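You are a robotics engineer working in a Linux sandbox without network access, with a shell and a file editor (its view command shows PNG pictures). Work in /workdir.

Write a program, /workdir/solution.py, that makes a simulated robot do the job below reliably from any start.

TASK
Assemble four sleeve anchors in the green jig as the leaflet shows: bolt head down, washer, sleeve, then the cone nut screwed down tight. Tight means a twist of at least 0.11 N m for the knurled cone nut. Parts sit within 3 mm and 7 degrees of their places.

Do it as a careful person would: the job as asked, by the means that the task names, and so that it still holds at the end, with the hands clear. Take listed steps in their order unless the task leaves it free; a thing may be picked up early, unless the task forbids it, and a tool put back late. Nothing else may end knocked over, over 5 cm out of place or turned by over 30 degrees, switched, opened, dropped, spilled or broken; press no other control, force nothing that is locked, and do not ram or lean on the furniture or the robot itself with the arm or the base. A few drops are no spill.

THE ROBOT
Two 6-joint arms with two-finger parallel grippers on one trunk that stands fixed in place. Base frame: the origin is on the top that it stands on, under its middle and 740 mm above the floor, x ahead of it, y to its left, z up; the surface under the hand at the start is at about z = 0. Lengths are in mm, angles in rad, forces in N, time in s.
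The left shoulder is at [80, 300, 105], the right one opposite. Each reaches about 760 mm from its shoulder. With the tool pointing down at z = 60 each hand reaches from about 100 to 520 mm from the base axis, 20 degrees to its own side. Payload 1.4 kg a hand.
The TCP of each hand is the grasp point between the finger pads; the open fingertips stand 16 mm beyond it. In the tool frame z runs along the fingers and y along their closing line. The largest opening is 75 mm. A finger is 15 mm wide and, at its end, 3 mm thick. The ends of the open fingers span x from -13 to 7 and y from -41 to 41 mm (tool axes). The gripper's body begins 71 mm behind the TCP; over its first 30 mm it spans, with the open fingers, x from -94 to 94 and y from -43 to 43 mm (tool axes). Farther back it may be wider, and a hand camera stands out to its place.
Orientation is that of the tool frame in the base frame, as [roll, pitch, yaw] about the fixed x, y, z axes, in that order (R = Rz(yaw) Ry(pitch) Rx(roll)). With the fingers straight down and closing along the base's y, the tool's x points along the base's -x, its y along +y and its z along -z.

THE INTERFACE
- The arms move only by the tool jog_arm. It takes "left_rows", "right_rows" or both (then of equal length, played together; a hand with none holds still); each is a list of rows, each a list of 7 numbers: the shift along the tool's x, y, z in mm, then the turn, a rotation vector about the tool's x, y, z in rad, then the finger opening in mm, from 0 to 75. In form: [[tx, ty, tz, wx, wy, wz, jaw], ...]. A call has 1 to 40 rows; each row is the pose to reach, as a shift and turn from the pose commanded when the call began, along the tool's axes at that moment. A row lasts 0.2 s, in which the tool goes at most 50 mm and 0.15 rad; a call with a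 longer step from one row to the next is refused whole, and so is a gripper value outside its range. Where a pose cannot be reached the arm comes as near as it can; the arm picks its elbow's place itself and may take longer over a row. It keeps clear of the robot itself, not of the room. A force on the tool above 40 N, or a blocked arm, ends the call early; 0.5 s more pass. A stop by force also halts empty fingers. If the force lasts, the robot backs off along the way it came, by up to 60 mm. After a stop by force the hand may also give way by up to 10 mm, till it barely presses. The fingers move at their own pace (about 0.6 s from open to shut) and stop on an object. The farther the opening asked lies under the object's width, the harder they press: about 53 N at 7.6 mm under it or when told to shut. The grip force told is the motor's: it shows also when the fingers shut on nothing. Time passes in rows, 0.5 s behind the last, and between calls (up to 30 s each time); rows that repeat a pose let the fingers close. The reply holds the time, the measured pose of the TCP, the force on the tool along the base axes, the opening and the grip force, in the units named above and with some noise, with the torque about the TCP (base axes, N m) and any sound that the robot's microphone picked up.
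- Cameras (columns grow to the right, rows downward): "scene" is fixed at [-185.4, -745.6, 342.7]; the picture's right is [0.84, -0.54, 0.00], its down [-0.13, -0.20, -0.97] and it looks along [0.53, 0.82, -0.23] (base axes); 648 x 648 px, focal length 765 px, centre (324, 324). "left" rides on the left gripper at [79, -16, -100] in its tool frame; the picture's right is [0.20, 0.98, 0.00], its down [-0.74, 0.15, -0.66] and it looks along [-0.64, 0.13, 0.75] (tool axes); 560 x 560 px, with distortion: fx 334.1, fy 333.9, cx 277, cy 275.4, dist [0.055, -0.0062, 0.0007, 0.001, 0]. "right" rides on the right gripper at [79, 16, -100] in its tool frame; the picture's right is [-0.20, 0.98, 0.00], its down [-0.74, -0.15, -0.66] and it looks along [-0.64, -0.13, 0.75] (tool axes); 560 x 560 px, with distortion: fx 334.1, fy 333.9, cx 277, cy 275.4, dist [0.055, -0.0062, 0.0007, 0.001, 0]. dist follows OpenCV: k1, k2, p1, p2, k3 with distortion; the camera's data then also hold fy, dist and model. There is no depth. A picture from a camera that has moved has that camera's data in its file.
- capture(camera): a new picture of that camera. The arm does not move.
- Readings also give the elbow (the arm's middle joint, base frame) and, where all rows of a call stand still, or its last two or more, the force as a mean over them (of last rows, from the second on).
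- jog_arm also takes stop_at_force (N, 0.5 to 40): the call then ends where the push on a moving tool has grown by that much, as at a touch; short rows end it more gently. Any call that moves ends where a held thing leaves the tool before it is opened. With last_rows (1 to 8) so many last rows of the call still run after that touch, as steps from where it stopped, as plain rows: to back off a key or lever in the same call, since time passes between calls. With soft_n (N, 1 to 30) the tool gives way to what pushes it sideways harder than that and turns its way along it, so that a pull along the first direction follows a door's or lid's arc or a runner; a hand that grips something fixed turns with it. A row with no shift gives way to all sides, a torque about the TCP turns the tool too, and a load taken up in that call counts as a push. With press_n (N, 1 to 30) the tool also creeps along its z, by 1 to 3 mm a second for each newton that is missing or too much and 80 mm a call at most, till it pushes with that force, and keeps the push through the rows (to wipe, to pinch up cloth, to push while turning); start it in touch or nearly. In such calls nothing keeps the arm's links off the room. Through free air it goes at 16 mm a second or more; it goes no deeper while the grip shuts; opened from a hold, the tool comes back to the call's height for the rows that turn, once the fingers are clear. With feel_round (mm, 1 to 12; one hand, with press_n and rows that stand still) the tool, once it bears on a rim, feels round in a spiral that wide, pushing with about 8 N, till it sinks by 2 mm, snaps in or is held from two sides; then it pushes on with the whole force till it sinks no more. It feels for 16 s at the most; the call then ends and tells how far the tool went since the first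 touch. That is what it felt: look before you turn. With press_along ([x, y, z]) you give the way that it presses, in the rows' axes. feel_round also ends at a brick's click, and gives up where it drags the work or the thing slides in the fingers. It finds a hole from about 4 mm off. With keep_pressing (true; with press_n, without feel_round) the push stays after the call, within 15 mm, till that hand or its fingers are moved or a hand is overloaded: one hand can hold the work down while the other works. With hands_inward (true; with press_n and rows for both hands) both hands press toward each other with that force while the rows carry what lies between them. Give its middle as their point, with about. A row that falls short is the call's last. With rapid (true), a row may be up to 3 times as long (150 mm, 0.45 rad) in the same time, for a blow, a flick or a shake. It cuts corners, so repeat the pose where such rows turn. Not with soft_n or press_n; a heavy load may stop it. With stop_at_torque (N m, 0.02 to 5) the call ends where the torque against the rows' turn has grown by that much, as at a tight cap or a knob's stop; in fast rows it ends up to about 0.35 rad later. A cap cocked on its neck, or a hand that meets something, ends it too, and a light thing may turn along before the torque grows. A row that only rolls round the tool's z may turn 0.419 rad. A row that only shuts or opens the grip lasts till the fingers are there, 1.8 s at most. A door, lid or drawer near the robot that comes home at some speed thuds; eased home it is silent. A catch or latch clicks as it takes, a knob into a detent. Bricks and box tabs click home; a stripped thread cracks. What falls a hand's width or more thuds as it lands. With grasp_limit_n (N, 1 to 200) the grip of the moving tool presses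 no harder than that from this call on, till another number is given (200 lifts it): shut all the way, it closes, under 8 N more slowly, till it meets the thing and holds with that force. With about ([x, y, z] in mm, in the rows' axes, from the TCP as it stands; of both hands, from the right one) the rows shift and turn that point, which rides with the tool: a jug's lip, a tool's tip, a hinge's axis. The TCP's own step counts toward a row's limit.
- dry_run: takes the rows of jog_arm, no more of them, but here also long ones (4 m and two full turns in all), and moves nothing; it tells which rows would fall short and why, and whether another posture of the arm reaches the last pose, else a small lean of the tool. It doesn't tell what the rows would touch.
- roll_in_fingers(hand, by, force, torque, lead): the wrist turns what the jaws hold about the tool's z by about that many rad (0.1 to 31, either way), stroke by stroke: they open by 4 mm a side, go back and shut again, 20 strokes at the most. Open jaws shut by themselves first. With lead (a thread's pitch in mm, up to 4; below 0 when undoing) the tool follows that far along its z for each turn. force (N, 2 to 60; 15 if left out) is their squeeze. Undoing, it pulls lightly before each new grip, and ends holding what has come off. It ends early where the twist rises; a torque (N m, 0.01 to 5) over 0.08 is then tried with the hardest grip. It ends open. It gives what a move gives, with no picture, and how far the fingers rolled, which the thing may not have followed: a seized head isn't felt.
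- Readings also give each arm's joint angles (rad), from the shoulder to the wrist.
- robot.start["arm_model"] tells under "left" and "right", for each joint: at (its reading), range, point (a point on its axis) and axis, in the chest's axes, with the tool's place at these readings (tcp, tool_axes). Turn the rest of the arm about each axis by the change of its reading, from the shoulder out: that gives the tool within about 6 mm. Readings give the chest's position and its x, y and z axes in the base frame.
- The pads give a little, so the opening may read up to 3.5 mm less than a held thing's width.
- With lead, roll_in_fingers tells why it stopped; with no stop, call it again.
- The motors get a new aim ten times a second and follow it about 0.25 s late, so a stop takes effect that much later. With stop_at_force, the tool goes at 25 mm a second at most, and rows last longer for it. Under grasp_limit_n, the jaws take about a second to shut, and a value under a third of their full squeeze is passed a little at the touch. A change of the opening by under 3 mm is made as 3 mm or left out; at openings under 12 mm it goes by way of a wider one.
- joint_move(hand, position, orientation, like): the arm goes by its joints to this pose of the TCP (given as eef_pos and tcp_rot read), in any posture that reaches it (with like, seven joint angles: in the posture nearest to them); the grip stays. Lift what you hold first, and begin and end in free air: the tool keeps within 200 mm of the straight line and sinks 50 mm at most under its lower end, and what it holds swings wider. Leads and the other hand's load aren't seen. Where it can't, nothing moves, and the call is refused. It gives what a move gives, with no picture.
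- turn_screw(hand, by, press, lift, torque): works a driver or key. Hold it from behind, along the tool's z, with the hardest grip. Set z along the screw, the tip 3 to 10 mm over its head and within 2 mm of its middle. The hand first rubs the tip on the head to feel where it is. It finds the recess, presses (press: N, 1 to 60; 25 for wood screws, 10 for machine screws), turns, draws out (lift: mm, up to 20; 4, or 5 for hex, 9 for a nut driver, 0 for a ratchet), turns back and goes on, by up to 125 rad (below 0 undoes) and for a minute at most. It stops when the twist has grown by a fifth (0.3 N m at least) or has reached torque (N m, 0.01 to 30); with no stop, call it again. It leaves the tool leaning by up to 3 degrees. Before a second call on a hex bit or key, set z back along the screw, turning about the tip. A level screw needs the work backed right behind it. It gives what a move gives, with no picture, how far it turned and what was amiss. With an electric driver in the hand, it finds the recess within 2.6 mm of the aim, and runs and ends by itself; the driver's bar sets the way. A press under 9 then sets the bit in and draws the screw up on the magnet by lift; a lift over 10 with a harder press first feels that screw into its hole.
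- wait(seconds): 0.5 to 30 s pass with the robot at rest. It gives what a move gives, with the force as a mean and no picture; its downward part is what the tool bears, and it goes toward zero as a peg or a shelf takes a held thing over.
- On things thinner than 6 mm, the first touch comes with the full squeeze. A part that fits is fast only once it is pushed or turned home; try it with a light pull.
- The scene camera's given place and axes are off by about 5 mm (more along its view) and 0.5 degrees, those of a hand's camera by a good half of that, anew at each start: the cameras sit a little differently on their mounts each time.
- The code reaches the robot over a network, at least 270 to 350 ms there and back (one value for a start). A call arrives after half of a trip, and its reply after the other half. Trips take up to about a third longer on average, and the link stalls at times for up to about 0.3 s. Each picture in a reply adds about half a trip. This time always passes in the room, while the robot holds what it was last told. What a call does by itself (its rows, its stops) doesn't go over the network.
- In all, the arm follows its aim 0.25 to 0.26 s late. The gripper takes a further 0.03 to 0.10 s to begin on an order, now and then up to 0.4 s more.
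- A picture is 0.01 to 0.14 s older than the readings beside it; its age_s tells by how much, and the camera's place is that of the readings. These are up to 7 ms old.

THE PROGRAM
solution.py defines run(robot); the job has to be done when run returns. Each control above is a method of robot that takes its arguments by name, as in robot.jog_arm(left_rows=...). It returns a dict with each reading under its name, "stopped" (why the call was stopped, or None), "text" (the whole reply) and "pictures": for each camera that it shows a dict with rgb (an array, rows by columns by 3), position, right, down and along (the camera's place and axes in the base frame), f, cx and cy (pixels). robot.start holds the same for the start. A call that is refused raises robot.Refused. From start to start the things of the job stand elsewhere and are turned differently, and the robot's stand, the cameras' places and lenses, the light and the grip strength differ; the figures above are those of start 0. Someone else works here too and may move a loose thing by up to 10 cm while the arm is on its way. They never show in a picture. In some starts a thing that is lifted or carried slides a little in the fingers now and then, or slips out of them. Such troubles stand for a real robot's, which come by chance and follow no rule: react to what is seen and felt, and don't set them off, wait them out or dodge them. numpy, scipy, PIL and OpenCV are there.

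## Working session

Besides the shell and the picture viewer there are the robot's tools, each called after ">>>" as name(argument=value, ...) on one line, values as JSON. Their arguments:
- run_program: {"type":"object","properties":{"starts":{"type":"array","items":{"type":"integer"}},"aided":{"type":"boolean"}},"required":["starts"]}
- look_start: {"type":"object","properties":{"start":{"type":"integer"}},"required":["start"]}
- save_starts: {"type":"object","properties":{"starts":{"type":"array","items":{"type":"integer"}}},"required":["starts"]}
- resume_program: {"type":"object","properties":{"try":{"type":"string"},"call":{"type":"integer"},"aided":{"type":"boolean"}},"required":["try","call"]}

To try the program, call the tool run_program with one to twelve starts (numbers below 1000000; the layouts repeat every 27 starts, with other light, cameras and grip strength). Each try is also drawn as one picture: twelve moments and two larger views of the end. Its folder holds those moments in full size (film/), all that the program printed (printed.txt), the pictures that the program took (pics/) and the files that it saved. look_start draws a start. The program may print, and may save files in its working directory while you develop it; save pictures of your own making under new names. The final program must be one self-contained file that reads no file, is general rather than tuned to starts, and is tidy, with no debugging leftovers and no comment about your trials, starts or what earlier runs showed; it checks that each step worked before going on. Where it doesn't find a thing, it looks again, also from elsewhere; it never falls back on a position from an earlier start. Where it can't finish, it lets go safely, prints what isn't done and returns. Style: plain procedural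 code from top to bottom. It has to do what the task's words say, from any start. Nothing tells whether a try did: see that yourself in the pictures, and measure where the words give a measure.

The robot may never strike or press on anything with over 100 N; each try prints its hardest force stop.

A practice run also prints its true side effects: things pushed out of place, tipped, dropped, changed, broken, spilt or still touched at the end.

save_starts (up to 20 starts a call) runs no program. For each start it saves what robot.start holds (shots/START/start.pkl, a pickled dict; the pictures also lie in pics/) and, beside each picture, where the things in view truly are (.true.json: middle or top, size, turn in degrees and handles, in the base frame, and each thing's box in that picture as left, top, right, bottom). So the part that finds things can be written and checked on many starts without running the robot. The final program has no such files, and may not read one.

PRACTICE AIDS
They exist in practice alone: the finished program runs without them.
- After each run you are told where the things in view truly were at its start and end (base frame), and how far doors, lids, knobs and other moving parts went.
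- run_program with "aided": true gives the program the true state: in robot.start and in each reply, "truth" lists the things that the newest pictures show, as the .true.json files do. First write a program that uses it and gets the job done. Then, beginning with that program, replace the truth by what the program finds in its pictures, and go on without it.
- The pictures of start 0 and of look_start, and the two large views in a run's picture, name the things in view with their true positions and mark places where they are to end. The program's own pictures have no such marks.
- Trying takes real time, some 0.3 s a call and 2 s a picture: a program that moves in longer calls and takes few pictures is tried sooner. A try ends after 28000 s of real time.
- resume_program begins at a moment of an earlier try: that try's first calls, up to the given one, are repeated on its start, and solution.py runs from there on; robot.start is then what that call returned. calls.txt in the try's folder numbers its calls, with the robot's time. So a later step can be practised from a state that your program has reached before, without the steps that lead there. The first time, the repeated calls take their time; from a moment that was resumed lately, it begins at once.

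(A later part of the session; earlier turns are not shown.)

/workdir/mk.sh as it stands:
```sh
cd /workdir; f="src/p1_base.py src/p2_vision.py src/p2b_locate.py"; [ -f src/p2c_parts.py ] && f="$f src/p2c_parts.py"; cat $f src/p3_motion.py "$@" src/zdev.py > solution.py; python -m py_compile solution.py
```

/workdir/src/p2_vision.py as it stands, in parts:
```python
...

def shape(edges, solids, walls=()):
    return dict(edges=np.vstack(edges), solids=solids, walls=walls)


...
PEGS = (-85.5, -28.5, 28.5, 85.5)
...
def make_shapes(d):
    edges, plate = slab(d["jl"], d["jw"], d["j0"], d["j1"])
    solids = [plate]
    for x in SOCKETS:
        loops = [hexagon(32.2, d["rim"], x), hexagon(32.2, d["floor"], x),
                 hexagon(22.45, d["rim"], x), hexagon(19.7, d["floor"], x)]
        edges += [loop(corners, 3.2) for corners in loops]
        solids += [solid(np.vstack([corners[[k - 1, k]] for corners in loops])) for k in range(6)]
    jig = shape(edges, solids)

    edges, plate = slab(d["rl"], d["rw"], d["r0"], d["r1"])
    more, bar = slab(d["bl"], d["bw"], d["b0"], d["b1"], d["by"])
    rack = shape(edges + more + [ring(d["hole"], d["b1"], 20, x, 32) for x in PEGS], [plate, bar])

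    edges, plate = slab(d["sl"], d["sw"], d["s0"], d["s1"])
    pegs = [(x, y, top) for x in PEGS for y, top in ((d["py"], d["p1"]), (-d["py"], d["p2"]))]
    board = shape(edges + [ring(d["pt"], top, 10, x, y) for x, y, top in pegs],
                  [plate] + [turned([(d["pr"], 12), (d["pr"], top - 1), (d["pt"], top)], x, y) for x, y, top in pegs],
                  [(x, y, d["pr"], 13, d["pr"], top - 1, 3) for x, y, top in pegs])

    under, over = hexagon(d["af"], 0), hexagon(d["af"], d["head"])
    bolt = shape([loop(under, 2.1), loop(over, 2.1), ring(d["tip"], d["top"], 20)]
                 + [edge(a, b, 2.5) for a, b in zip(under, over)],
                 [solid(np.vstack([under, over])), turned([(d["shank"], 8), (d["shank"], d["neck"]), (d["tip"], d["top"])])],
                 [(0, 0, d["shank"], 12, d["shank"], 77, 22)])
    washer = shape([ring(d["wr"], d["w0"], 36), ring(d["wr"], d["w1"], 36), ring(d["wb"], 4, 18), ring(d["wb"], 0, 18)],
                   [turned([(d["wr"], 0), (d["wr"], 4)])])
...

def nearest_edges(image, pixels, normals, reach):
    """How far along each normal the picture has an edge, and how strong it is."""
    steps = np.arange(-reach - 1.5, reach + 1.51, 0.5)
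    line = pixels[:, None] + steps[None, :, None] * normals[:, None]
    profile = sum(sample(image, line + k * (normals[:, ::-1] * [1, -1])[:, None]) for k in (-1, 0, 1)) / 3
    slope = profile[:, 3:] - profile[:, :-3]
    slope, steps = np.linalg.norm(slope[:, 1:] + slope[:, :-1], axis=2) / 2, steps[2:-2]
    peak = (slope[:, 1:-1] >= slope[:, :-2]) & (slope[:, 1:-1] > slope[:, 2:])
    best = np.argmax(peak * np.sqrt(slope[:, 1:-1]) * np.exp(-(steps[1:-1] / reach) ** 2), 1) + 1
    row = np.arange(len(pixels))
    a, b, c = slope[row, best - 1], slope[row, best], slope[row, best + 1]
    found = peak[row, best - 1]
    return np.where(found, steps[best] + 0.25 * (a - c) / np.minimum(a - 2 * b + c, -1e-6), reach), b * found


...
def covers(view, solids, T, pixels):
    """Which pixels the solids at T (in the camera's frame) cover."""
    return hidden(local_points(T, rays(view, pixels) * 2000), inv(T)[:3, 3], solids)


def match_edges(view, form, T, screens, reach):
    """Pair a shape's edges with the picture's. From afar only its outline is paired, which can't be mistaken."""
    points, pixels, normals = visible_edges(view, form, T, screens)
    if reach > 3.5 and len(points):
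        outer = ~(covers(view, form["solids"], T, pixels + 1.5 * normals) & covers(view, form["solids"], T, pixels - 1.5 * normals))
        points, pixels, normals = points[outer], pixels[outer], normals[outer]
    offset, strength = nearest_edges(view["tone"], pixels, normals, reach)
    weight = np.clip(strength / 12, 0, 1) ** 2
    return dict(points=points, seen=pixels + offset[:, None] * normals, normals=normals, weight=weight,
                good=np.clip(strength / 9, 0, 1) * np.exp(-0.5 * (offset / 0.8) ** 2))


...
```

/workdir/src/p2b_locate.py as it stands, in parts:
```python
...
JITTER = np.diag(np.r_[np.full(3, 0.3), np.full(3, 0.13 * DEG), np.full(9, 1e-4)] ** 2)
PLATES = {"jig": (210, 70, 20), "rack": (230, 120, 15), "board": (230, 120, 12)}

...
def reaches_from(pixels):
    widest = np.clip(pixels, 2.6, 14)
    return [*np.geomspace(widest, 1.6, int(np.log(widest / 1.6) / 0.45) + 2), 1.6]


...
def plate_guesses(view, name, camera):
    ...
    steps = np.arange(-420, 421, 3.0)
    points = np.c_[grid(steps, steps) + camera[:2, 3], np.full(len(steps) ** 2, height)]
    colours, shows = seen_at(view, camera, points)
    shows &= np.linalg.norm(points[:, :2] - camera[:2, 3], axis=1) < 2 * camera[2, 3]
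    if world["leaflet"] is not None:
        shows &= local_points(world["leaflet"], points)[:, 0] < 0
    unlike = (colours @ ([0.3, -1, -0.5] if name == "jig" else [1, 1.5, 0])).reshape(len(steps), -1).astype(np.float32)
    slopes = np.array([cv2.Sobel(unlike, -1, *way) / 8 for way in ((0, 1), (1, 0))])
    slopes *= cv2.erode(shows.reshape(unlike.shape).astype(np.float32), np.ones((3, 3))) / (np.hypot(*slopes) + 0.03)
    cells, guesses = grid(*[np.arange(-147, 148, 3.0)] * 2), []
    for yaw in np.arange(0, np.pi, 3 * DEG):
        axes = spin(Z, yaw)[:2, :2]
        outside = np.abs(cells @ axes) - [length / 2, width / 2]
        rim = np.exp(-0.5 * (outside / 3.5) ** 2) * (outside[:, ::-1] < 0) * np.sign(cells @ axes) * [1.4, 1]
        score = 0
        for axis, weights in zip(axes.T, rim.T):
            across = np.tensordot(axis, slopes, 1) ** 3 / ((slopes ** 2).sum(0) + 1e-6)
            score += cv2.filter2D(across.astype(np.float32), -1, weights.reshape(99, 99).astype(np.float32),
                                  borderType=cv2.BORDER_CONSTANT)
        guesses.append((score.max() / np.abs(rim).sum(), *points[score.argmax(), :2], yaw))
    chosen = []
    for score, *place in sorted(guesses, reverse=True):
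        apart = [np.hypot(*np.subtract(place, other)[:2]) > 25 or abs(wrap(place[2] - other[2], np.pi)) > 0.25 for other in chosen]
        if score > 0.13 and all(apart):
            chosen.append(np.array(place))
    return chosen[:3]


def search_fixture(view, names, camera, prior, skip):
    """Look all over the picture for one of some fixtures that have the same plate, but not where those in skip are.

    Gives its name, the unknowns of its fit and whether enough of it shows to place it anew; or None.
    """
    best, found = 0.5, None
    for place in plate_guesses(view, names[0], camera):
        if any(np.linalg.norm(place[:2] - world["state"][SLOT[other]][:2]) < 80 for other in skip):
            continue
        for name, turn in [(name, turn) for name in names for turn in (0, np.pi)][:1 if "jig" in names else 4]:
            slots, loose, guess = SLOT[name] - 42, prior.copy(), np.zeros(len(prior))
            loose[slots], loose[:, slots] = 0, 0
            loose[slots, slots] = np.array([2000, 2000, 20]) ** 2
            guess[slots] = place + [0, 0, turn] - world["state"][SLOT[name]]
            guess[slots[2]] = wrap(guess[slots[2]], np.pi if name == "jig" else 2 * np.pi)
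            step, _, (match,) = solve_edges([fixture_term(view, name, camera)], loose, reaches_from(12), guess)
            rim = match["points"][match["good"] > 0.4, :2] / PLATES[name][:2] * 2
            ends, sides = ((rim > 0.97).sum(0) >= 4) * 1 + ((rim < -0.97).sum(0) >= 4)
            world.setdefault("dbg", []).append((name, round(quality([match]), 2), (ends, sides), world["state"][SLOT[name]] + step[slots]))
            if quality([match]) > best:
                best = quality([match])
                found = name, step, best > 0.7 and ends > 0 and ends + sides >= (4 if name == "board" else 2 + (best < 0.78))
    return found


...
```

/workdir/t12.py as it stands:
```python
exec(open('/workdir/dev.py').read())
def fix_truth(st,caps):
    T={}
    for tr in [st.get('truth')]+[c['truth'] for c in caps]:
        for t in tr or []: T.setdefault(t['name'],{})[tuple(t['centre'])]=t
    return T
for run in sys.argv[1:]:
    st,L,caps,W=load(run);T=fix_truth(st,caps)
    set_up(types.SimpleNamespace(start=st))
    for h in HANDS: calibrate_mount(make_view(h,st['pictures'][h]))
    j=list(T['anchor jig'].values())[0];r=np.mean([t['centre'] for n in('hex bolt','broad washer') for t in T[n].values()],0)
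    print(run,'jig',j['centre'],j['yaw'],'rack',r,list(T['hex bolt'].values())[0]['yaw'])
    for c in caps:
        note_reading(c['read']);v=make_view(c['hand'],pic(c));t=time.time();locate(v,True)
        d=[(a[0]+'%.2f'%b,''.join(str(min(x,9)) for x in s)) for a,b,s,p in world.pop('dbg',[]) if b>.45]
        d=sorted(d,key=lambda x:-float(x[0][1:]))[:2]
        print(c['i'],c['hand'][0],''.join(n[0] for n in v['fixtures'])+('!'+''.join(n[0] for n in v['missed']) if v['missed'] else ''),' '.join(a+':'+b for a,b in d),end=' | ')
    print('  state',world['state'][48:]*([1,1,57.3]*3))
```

View /workdir/v/a.png

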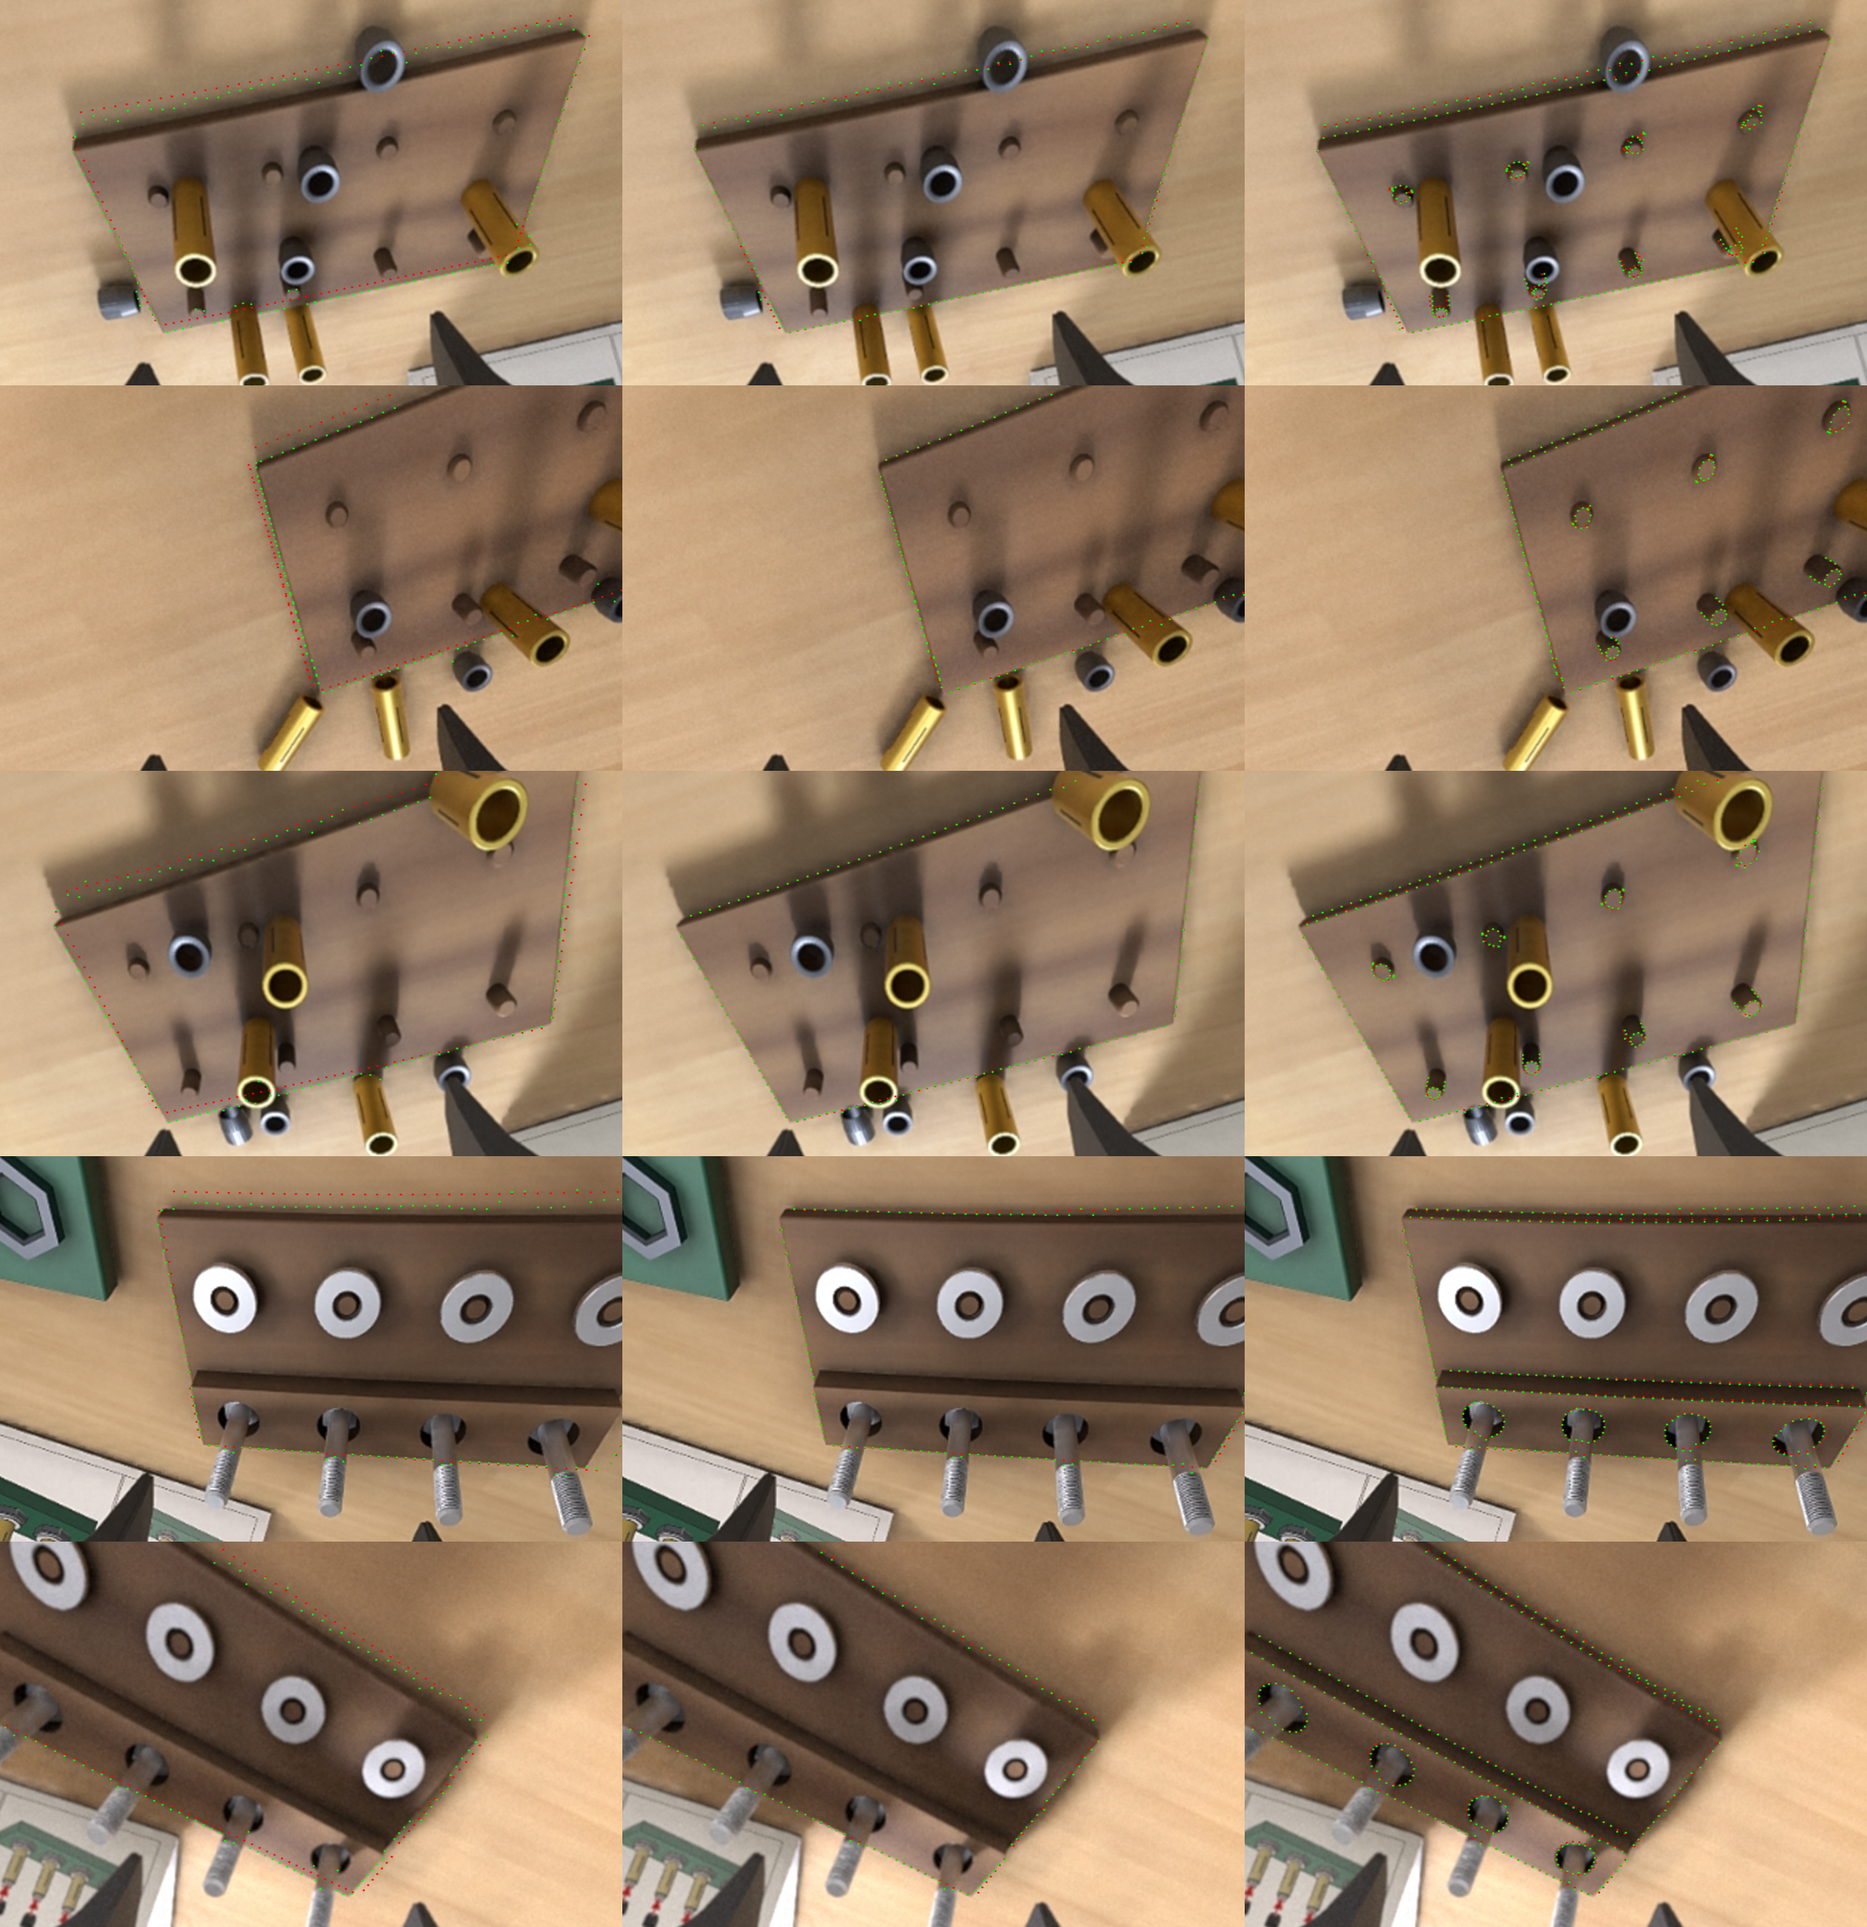

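```bash
cd /workdir && python - <<'EOF'
s=open('src/p2_vision.py').read()
s=s.replace("best = np.argmax(peak * np.sqrt(slope[:, 1:-1]) * np.exp(-(steps[1:-1] / reach) ** 2), 1) + 1","best = np.argmax(peak * slope[:, 1:-1] ** (0.5 if reach <= 3.5 else 1.5) * np.exp(-(steps[1:-1] / reach) ** 2), 1) + 1")
open('src/p2_vision.py','w').write(s)
s=open('src/p2b_locate.py').read()
s=s.replace("np.clip(pixels, 2.6, 14)","np.clip(pixels, 2.6, 20)").replace("loose, reaches_from(12), guess)","loose, reaches_from(20), guess)")
s=s.replace('PLATES = {"jig": (210, 70, 20), "rack": (230, 120, 15), "board": (230, 120, 12)}','PLATES = {"jig": (210, 70, 14), "rack": (230, 120, 9), "board": (230, 120, 9)}')
s=s.replace("(np.hypot(*slopes) + 0.03)","(np.hypot(*slopes) + 0.05)").replace("score > 0.13","score > 0.1")
open('src/p2b_locate.py','w').write(s)
EOF
(python t12.py 009_start{0,1,4,5,6,7} > /tmp/a.txt &  python t12.py 009_start{8,9,10,11,15,22} > /tmp/b.txt; wait); cat /tmp/a.txt /tmp/b.txt
```

```text
009_start0 jig [191.0, 95.0, 14.0] 173.0 rack [260.62 287.75  37.5 ] -94.0
2 l r r0.81:21 b0.54:22 | 5 l r r0.72:11 r0.46:11 | 7 l rj j0.78:12 | 10 l r  | 12 l jr  | 15 l jr b0.53:12 b0.50:12 | 17 l jr  | 20 l jr  | 22 l r  | 25 r  b0.51:22 b0.47:22 | 27 r !j b0.50:22 b0.47:22 | 30 r   | 32 r jr j0.87:12 r0.83:10 | 35 r  b0.63:12 b0.54:12 | 38 r  b0.70:12 b0.59:12 | 41 r  b0.60:22 b0.47:22 | 43 r jr  | 46 r rj j0.83:22 | 49 r jr  | 51 r   | 54 r  b0.54:12 b0.50:12 |   state [194.63  91.6   -7.76 265.5  283.97 -94.61   0.     0.     0.  ]
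009_start1 jig [217.0, 129.0, 14.0] -115.0 rack [267.75 375.    37.5 ] -93.0
2 l r r0.86:21 b0.56:22 | 5 l r r0.78:11 b0.50:11 | 7 l rj j0.77:22 b0.55:12 | 10 l r b0.46:11 | 12 l jr  | 16 l jr  | 18 l jr  | 21 l jr  | 23 l jr  | 26 r  b0.57:12 b0.57:12 | 28 r !j b0.68:22 b0.57:22 | 31 r  b0.59:12 b0.56:12 | 33 r j!r j0.71:21 b0.63:22 | 36 r  b0.52:12 b0.52:12 | 39 r !j  | 41 r  b0.51:12 | 44 r j b0.46:11 | 46 r jr  | 49 r jr  | 52 r  b0.74:21 b0.59:21 | 54 r  b0.58:11 b0.55:11 |   state [216.02 128.56  65.24 266.17 374.63 -92.45   0.     0.     0.  ]
009_start4 jig [257.0, 157.0, 14.0] 41.0 rack [264.   398.38  37.5 ] -73.0
2 l r r0.90:21 b0.63:22 | 5 l r r0.84:11 b0.71:11 | 7 l rj j0.83:12 b0.51:12 | 10 l r  | 12 l jr  | 16 l jr  | 18 l jr r0.56:11 b0.49:11 | 21 l j  | 24 l jr  | 26 r  b0.75:12 b0.58:12 | 29 r  b0.56:22 b0.51:22 | 31 r   | 34 r !j b0.68:22 b0.65:22 | 36 r  b0.82:12 b0.82:12 | 39 r j j0.81:21 j0.81:21 | 41 r  b0.53:22 | 44 r j j0.86:22 b0.75:12 | 47 r jr  | 49 r jr  | 52 r  b0.71:21 b0.55:21 | 55 r  b0.51:12 r0.47:11 |   state [251.31 161.9   41.94 254.05 403.66 -71.43   0.     0.     0.  ]
009_start5 jig [265.0, 60.0, 14.0] 38.0 rack [239.12 298.88  37.5 ] -73.0
2 l r r0.87:21 b0.55:22 | 5 l r r0.82:11 b0.60:11 | 7 l r r0.63:11 r0.58:11 | 10 l r  | 13 l  j0.52:22 | 16 l rj j0.83:12 j0.68:01 | 18 l jr b0.51:11 r0.50:11 | 21 l jr  | 23 l r b0.52:11 r0.48:11 | 26 r  b0.48:22 b0.46:22 | 28 r !j b0.60:22 r0.52:12 | 31 r  b0.78:12 b0.61:12 | 33 r jr r0.82:10 j0.77:22 | 36 r  b0.67:12 b0.59:12 | 39 r j b0.62:22 b0.52:22 | 41 r  b0.55:22 j0.46:11 | 44 r j  | 47 r jr  | 49 r jr r0.54:11 b0.54:11 | 52 r j r0.68:11 b0.50:11 | 54 r b b0.75:22 b0.53:22 |   state [ 260.35   61.99   38.66  232.96  300.94  -72.87  257.08 -228.14  -89.8 ]
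009_start6 jig [247.0, 140.0, 14.0] -80.0 rack [239.75 395.5   37.5 ] -71.0
2 l r r0.90:21 b0.62:22 | 5 l r r0.85:11 b0.55:11 | 7 l rj j0.73:22 b0.52:12 | 10 l r  | 12 l j b0.63:12 b0.60:12 | 16 l jr  | 18 l jr  | 21 l jr  | 23 l r  | 26 r  b0.79:12 b0.68:12 | 28 r b!j j0.89:12 b0.84:22 | 31 r !b  | 33 r j!rb j0.87:22 b0.61:22 | 36 r b  | 39 r jb  | 41 r jb  | 44 r jb  | 47 r jr  | 49 r jrb  | 52 r b b0.49:12 b0.46:12 | 54 r b  |   state [ 262.64  139.23  -80.07  256.96  395.33  -71.32  273.92 -130.79  -90.41]
009_start7 jig [241.0, 161.0, 14.0] 2.0 rack [246.5  390.12  37.5 ] -77.0
2 l r r0.89:21 b0.63:22 | 5 l r r0.81:11 r0.50:12 | 7 l rj j0.82:22 j0.54:22 | 10 l r  | 12 l jr r0.61:11 | 16 l jr  | 19 l jr r0.46:11 | 21 l jr  | 24 l jr  | 26 r  b0.64:12 b0.58:12 | 29 r j j0.74:11 b0.63:22 | 31 r   | 34 r j!r j0.81:12 j0.81:12 | 36 r  b0.78:12 b0.78:12 | 39 r j b0.57:12 b0.50:12 | 41 r b b0.80:22 b0.66:22 | 44 r jb!r  | 47 r jr  | 49 r jrb  | 52 r b  | 54 r b  |   state [ 253.52  161.15    2.05  259.04  390.54  -76.57  272.91 -129.88  -90.04]
009_start8 jig [235.0, 225.0, 14.0] -90.0 rack [279.62 497.88  37.5 ] -98.0
2 l j j0.90:22 r0.52:11 | 5 l j j0.61:22 b0.48:12 | 7 l jb b0.76:22 b0.64:22 | 10 l jr r0.78:21 b0.50:22 | 12 l jb  | 15 l jr  | 17 l jrb  | 20 l j  | 22 l jr  | 25 r !b b0.49:12 b0.47:12 | 27 r !b j0.61:11 b0.60:22 | 30 r   | 32 r b b0.74:22 b0.74:22 | 35 r b  | 38 r jb j0.83:11 b0.76:22 | 40 r jb  | 43 r jrb  | 45 r jb  | 48 r jrb  | 50 r b  | 53 r b  |   state [222.53 225.27 -89.88 267.01 500.83 -98.32 248.25 -30.08 -89.89]
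009_start9 jig [200.0, 56.0, 14.0] -172.0 rack [285.75 268.25  37.5 ] -83.0
2 l r r0.86:21 b0.55:12 | 5 l r r0.88:21 | 7 l rj j0.82:12 | 10 l r  | 12 l r  | 15 l r  | 17 r  b0.54:22 b0.53:22 | 20 r j!r j0.91:12 b0.53:22 | 22 r  b0.51:12 b0.48:12 | 25 r jr j0.91:12 r0.87:11 | 27 r  b0.75:12 b0.63:12 | 30 r j b0.78:12 b0.67:12 | 32 r  j0.84:01 b0.57:22 | 35 r  b0.51:22 r0.46:11 | 37 r   |   state [202.73  56.8    8.08 287.49 269.83 -82.88   0.     0.     0.  ]
009_start10 jig [236.0, 163.0, 14.0] -172.0 rack [245.88 503.    37.5 ] -97.0
2 l r r0.87:11 b0.56:12 | 5 l   | 7 l jb j0.86:22 j0.86:22 | 10 l r r0.84:21 b0.72:21 | 12 l jb  | 15 l jr  | 17 l jrb  | 20 l jb  | 22 l jr  | 25 r !b b0.52:11 | 27 r b!j b0.77:22 b0.68:22 | 30 r   | 32 r bj j0.90:12 j0.52:11 | 35 r b  | 38 r jb  | 40 r jb  | 43 r jb  | 45 r jrb  | 48 r jrb  | 51 r jb  | 53 r b  |   state [238.45 163.55   7.25 250.7  503.82 -97.39 261.14 -29.99 -90.47]
009_start11 jig [192.0, 191.0, 14.0] 109.0 rack [258.88 445.25  37.5 ] -86.0
2 l r r0.91:21 b0.65:12 | 5 l j!r j0.90:21 b0.46:12 | 7 l j!r j0.87:12 b0.64:22 | 10 l r  | 12 l r  | 15 l jr  | 17 r  b0.57:12 b0.55:12 | 20 r  b0.52:22 b0.50:22 | 22 r   | 25 r b!jr b0.74:22 b0.62:22 | 27 r b b0.73:12 b0.62:12 | 31 r bj j0.79:12 j0.79:12 | 33 r b  | 36 r b  | 38 r b  |   state [190.9  189.73 -71.63 259.23 443.81 -86.01 257.7  -81.81 -90.47]
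009_start15 jig [230.0, -12.0, 14.0] 150.0 rack [254.25 268.5   37.5 ] -68.0
2 l r r0.84:21 b0.53:22 | 5 l r r0.82:11 b0.65:11 | 7 l r r0.58:11 j0.49:22 | 10 l r  | 12 l r  | 15 l r j0.49:01 | 17 r j j0.84:11 b0.59:22 | 20 r j j0.92:12 j0.92:12 | 22 r  b0.75:12 b0.60:12 | 25 r j!r r0.64:22 b0.61:22 | 27 r  b0.77:12 b0.62:12 | 30 r jb b0.73:22 b0.60:22 | 32 r jb  | 35 r jb  | 38 r jbr r0.91:21 b0.64:21 | 40 r jrb  | 43 r jb b0.52:12 b0.51:12 | 45 r b  |   state [ 209.49  -15.96  -30.9   235.84  265.16  -68.82  238.26 -234.09  -90.54]
009_start22 jig [260.0, 146.0, 14.0] 49.0 rack [272.75 391.12  37.5 ] -72.0
2 l r r0.84:21 b0.65:22 | 5 l j!r j0.83:22 b0.61:12 | 7 l j!r j0.80:12 b0.53:12 | 10 l r b0.48:11 | 12 l j  | 16 l jr r0.49:11 b0.48:11 | 18 l jr  | 21 l jr  | 24 l jr  | 26 r  b0.76:12 b0.65:12 | 29 r b b0.72:22 b0.61:22 | 31 r !b r0.53:11 b0.48:12 | 34 r b!j j0.85:22 b0.63:22 | 37 r b  | 40 r b!j  | 42 r b  | 45 r bj j0.83:22 | 47 r jrb  | 49 r jrb  | 52 r b  | 55 r b b0.51:11 b0.49:11 |   state [ 251.94  148.56   48.88  265.22  394.01  -72.47  250.55 -126.98  -90.22]
```

```bash
cd /workdir && python - <<'EOF'
s=open('src/p2_vision.py').read()
s=s.replace('''def nearest_edges(image, pixels, normals, reach):
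    """How far along each normal the picture has an edge, and how strong it is."""''','''def nearest_edges(image, pixels, normals, reach, rising=False):
    """How far along each normal the picture has an edge (with rising: from dark to light), and how strong it is."""''')
s=s.replace('''    slope, steps = np.linalg.norm(slope[:, 1:] + slope[:, :-1], axis=2) / 2, steps[2:-2]
''','''    slope = (slope[:, 1:] + slope[:, :-1]) / 2
    slope, steps = np.linalg.norm(np.maximum(slope, 0) if rising else slope, axis=2), steps[2:-2]
''')
s=s.replace("(0.5 if reach <= 3.5 else 1.5)","(0.5 if reach <= 3.5 else 1)")
old=s[s.index("    if reach > 3.5 and len(points):"):s.index("    weight = np.clip(strength / 12")]
new='''    if reach > 3.5 and len(points):
        behind, ahead = (covers(view, form["solids"], T, pixels + side * normals) for side in (-1.5, 1.5))
        points, pixels, normals = (a[~(behind & ahead)] for a in (points, pixels, normals * (1 - 2 * ahead[:, None])))
    offset, strength = nearest_edges(view["tone"], pixels, normals, reach, reach > 3.5 and form["dark"])
'''
s=s.replace(old,new)
s=s.replace('''def shape(edges, solids, walls=()):
    return dict(edges=np.vstack(edges), solids=solids, walls=walls)''','''def shape(edges, solids, walls=(), dark=False):
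    return dict(edges=np.vstack(edges), solids=solids, walls=walls, dark=dark)''')
s=s.replace("jig = shape(edges, solids)","jig = shape(edges, solids, dark=True)").replace("for x in PEGS], [plate, bar])","for x in PEGS], [plate, bar], dark=True)").replace("top - 1, 3) for x, y, top in pegs])","top - 1, 3) for x, y, top in pegs], dark=True)")
open('src/p2_vision.py','w').write(s)
EOF
(python t12.py 009_start{0,1,4,5,6,7} > /tmp/a.txt &  python t12.py 009_start{8,9,10,11,15,22} > /tmp/b.txt; wait); cat /tmp/a.txt /tmp/b.txt
```

```text
009_start0 jig [191.0, 95.0, 14.0] 173.0 rack [260.62 287.75  37.5 ] -94.0
2 l r r0.81:21 b0.52:22 | 5 l r r0.72:11 j0.46:12 | 7 l rj j0.73:12 | 10 l r  | 12 l jr  | 15 l jr b0.52:12 b0.49:12 | 17 l jr  | 20 l jr  | 22 l r  | 25 r b b0.77:22 b0.65:22 | 27 r jb j0.88:12 b0.73:22 | 30 r b  | 32 r jr!b r0.83:10 r0.51:11 | 35 r b j0.48:11 | 38 r b  | 41 r b  | 43 r jr!b  | 46 r jr  | 49 r jr!b  | 51 r !b  | 54 r b  |   state [ 192.32   91.8    -8.1   264.34  283.74  -94.97  263.5  -231.74  -90.86]
009_start1 jig [217.0, 129.0, 14.0] -115.0 rack [267.75 375.    37.5 ] -93.0
2 l r r0.86:21 b0.56:22 | 5 l jr j0.83:12 r0.78:11 | 7 l jr b0.51:11 b0.49:11 | 10 l r b0.46:12 | 12 l jr  | 16 l jr  | 18 l jr  | 21 l jr  | 23 l jr  | 26 r  b0.72:12 b0.61:12 | 28 r b!j b0.73:22 b0.70:22 | 31 r b b0.77:12 b0.66:12 | 33 r b!jr  | 36 r b  | 39 r b!j  | 41 r b  | 44 r bj j0.77:22 | 46 r jrb  | 49 r jrb  | 52 r b b0.50:22 b0.48:22 | 54 r b  |   state [ 217.74  127.56   65.27  267.56  373.97  -92.67  257.78 -121.5   -90.97]
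009_start4 jig [257.0, 157.0, 14.0] 41.0 rack [264.   398.38  37.5 ] -73.0
2 l r r0.90:21 b0.63:22 | 5 l jr j0.88:22 r0.84:11 | 7 l jr b0.60:12 b0.59:12 | 10 l r  | 12 l jr  | 16 l jr r0.47:11 | 18 l jr r0.56:11 b0.49:11 | 21 l j  | 24 l jr  | 26 r  b0.74:12 b0.57:12 | 29 r b b0.80:22 b0.68:22 | 31 r !b  | 34 r jb!r j0.86:22 b0.69:22 | 36 r b  | 39 r jb  | 41 r b  | 44 r bj j0.87:22 | 47 r jr r0.57:01 | 49 r jb!r  | 52 r b  | 55 r b  |   state [ 253.47  159.56   41.98  253.4   403.92  -72.06  261.09 -126.96  -88.98]
009_start5 jig [265.0, 60.0, 14.0] 38.0 rack [239.12 298.88  37.5 ] -73.0
2 l r r0.87:21 b0.56:22 | 5 l r j0.90:22 r0.82:11 | 7 l rj j0.81:22 b0.59:11 | 10 l r  | 13 l j  | 16 l jr  | 18 l jr r0.55:11 b0.53:11 | 21 l jr  | 23 l r b0.52:11 b0.49:11 | 26 r b b0.81:22 b0.64:22 | 28 r !jb j0.59:11 b0.52:12 | 31 r b b0.78:12 b0.61:12 | 33 r jr!b r0.81:10 j0.80:22 | 36 r b j0.52:01 | 39 r jb  | 41 r b  | 44 r jb  | 47 r jr  | 49 r jrb  | 52 r jb b0.46:11 | 54 r b  |   state [ 260.29   60.88   38.6   233.21  299.95  -72.95  256.64 -229.14  -89.78]
009_start6 jig [247.0, 140.0, 14.0] -80.0 rack [239.75 395.5   37.5 ] -71.0
2 l r r0.90:21 b0.62:22 | 5 l jr j0.85:12 r0.85:11 | 7 l jr b0.76:12 b0.69:12 | 10 l r  | 12 l j b0.71:12 b0.70:12 | 16 l jr  | 18 l jr  | 21 l jr  | 23 l r  | 26 r  b0.79:12 b0.67:12 | 28 r b!j j0.89:12 b0.84:22 | 31 r !b  | 33 r b!jr j0.87:22 b0.55:12 | 36 r b  | 39 r b!j  | 41 r b!j  | 44 r bj j0.88:12 | 47 r jr  | 49 r jbr r0.88:11 r0.54:12 | 52 r b  | 54 r b  |   state [ 267.56  140.21  -81.27  267.35  396.67  -72.51  273.35 -129.96  -91.46]
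009_start7 jig [241.0, 161.0, 14.0] 2.0 rack [246.5  390.12  37.5 ] -77.0
2 l r r0.89:21 b0.63:22 | 5 l jr r0.81:11 j0.78:12 | 7 l jr b0.76:12 b0.64:12 | 10 l r  | 12 l jr r0.60:12 b0.52:12 | 16 l jr  | 19 l jr r0.87:11 | 21 l jr  | 24 l jr  | 26 r  b0.66:12 b0.60:12 | 29 r j j0.74:11 b0.60:22 | 31 r   | 34 r j!r j0.81:12 j0.81:12 | 36 r  b0.69:12 b0.69:12 | 39 r j b0.70:12 b0.62:12 | 41 r b b0.82:22 b0.69:22 | 44 r jb!r  | 47 r jr  | 49 r jrb  | 52 r b  | 54 r b  |   state [ 253.6   161.3     2.18  258.65  390.65  -76.46  272.64 -129.63  -90.04]
009_start8 jig [235.0, 225.0, 14.0] -90.0 rack [279.62 497.88  37.5 ] -98.0
2 l  r0.59:11 j0.57:22 | 5 l j j0.85:22 j0.55:12 | 7 l jb j0.86:12 b0.76:22 | 10 l r!j r0.78:21 r0.77:21 | 12 l jb  | 15 l jr  | 17 l jr!b r0.48:11 b0.46:11 | 20 l j  | 22 l jr  | 25 r b b0.78:12 b0.69:12 | 27 r bj j0.63:11 j0.48:11 | 30 r !b  | 32 r jb  | 35 r b  | 38 r jb  | 40 r jb  | 43 r jrb  | 45 r jb  | 48 r jrb  | 50 r b b0.54:11 b0.52:11 | 53 r b  |   state [219.74 227.88 -88.9  259.27 501.87 -97.23 249.15 -25.51 -88.85]
009_start9 jig [200.0, 56.0, 14.0] -172.0 rack [285.75 268.25  37.5 ] -83.0
2 l  r0.68:21 b0.56:22 | 5 l r r0.88:21 b0.64:22 | 7 l jr j0.78:12 r0.73:11 | 10 l r r0.72:11 b0.62:11 | 12 l r  | 15 l r  | 17 r b b0.85:22 b0.71:22 | 20 r jb!r j0.90:12 j0.90:12 | 22 r b  | 25 r jrb  | 27 r b j0.54:11 | 30 r jb  | 32 r b j0.85:01 j0.54:01 | 35 r b  | 37 r b  |   state [ 202.23   56.67    7.97  286.88  269.44  -82.8   262.95 -228.72  -89.88]
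009_start10 jig [236.0, 163.0, 14.0] -172.0 rack [245.88 503.    37.5 ] -97.0
2 l r r0.87:11 b0.56:12 | 5 l  j0.68:12 b0.53:12 | 7 l j j0.86:22 j0.86:22 | 10 l r r0.84:21 b0.70:11 | 12 l j b0.58:22 b0.57:22 | 15 l jr  | 17 l jr  | 20 l j  | 22 l jr  | 25 r  b0.80:11 r0.74:11 | 27 r b!j b0.77:22 b0.68:22 | 30 r   | 32 r b!j j0.90:12 j0.90:12 | 35 r b  | 38 r bj j0.87:22 j0.87:22 | 40 r jb  | 43 r jb b0.52:12 b0.49:12 | 45 r jrb  | 48 r jrb  | 51 r jb  | 53 r b  |   state [237.56 165.24   7.89 246.29 505.8  -96.78 261.97 -27.55 -89.93]
009_start11 jig [192.0, 191.0, 14.0] 109.0 rack [258.88 445.25  37.5 ] -86.0
2 l r r0.91:21 b0.65:22 | 5 l j!r j0.90:22 b0.54:12 | 7 l jb!r j0.88:12 b0.73:22 | 10 l r  | 12 l r r0.46:12 | 15 l jr  | 17 r b b0.82:12 b0.70:12 | 20 r b b0.77:22 b0.67:22 | 22 r b  | 25 r jrb  | 27 r b  | 31 r jb  | 33 r b  | 36 r b  | 38 r b  |   state [190.57 189.27 -71.68 260.07 443.65 -86.06 256.8  -81.9  -90.29]
009_start15 jig [230.0, -12.0, 14.0] 150.0 rack [254.25 268.5   37.5 ] -68.0
2 l r r0.84:21 b0.51:22 | 5 l r r0.82:11 b0.64:11 | 7 l r j0.51:22 b0.50:11 | 10 l r  | 12 l r  | 15 l r  | 17 r jb b0.85:22 j0.84:11 | 20 r jb j0.91:12 b0.79:22 | 22 r b  | 25 r jb!r  | 27 r b  | 30 r jb  | 32 r jb  | 35 r jb  | 38 r jbr r0.91:21 b0.65:21 | 40 r jrb  | 43 r jb  | 45 r b  |   state [ 209.49  -16.02  -30.79  235.36  265.13  -68.73  238.49 -234.    -90.37]
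009_start22 jig [260.0, 146.0, 14.0] 49.0 rack [272.75 391.12  37.5 ] -72.0
2 l r r0.83:21 j0.66:12 | 5 l j!r j0.83:22 b0.71:12 | 7 l j!r j0.81:12 b0.72:12 | 10 l r b0.48:11 | 12 l j  | 16 l jr r0.49:11 b0.48:11 | 18 l jr  | 21 l jr  | 24 l jr  | 26 r  b0.76:12 b0.65:12 | 29 r b b0.74:22 b0.62:22 | 31 r b b0.75:12 b0.69:12 | 34 r b!j j0.85:22 b0.68:22 | 37 r b  | 40 r b!j  | 42 r b  | 45 r bj j0.83:22 | 47 r jrb  | 49 r jrb  | 52 r b  | 55 r b b0.51:11 b0.49:11 |   state [ 252.05  148.39   48.83  265.47  393.78  -72.51  250.32 -126.87  -90.18]
```

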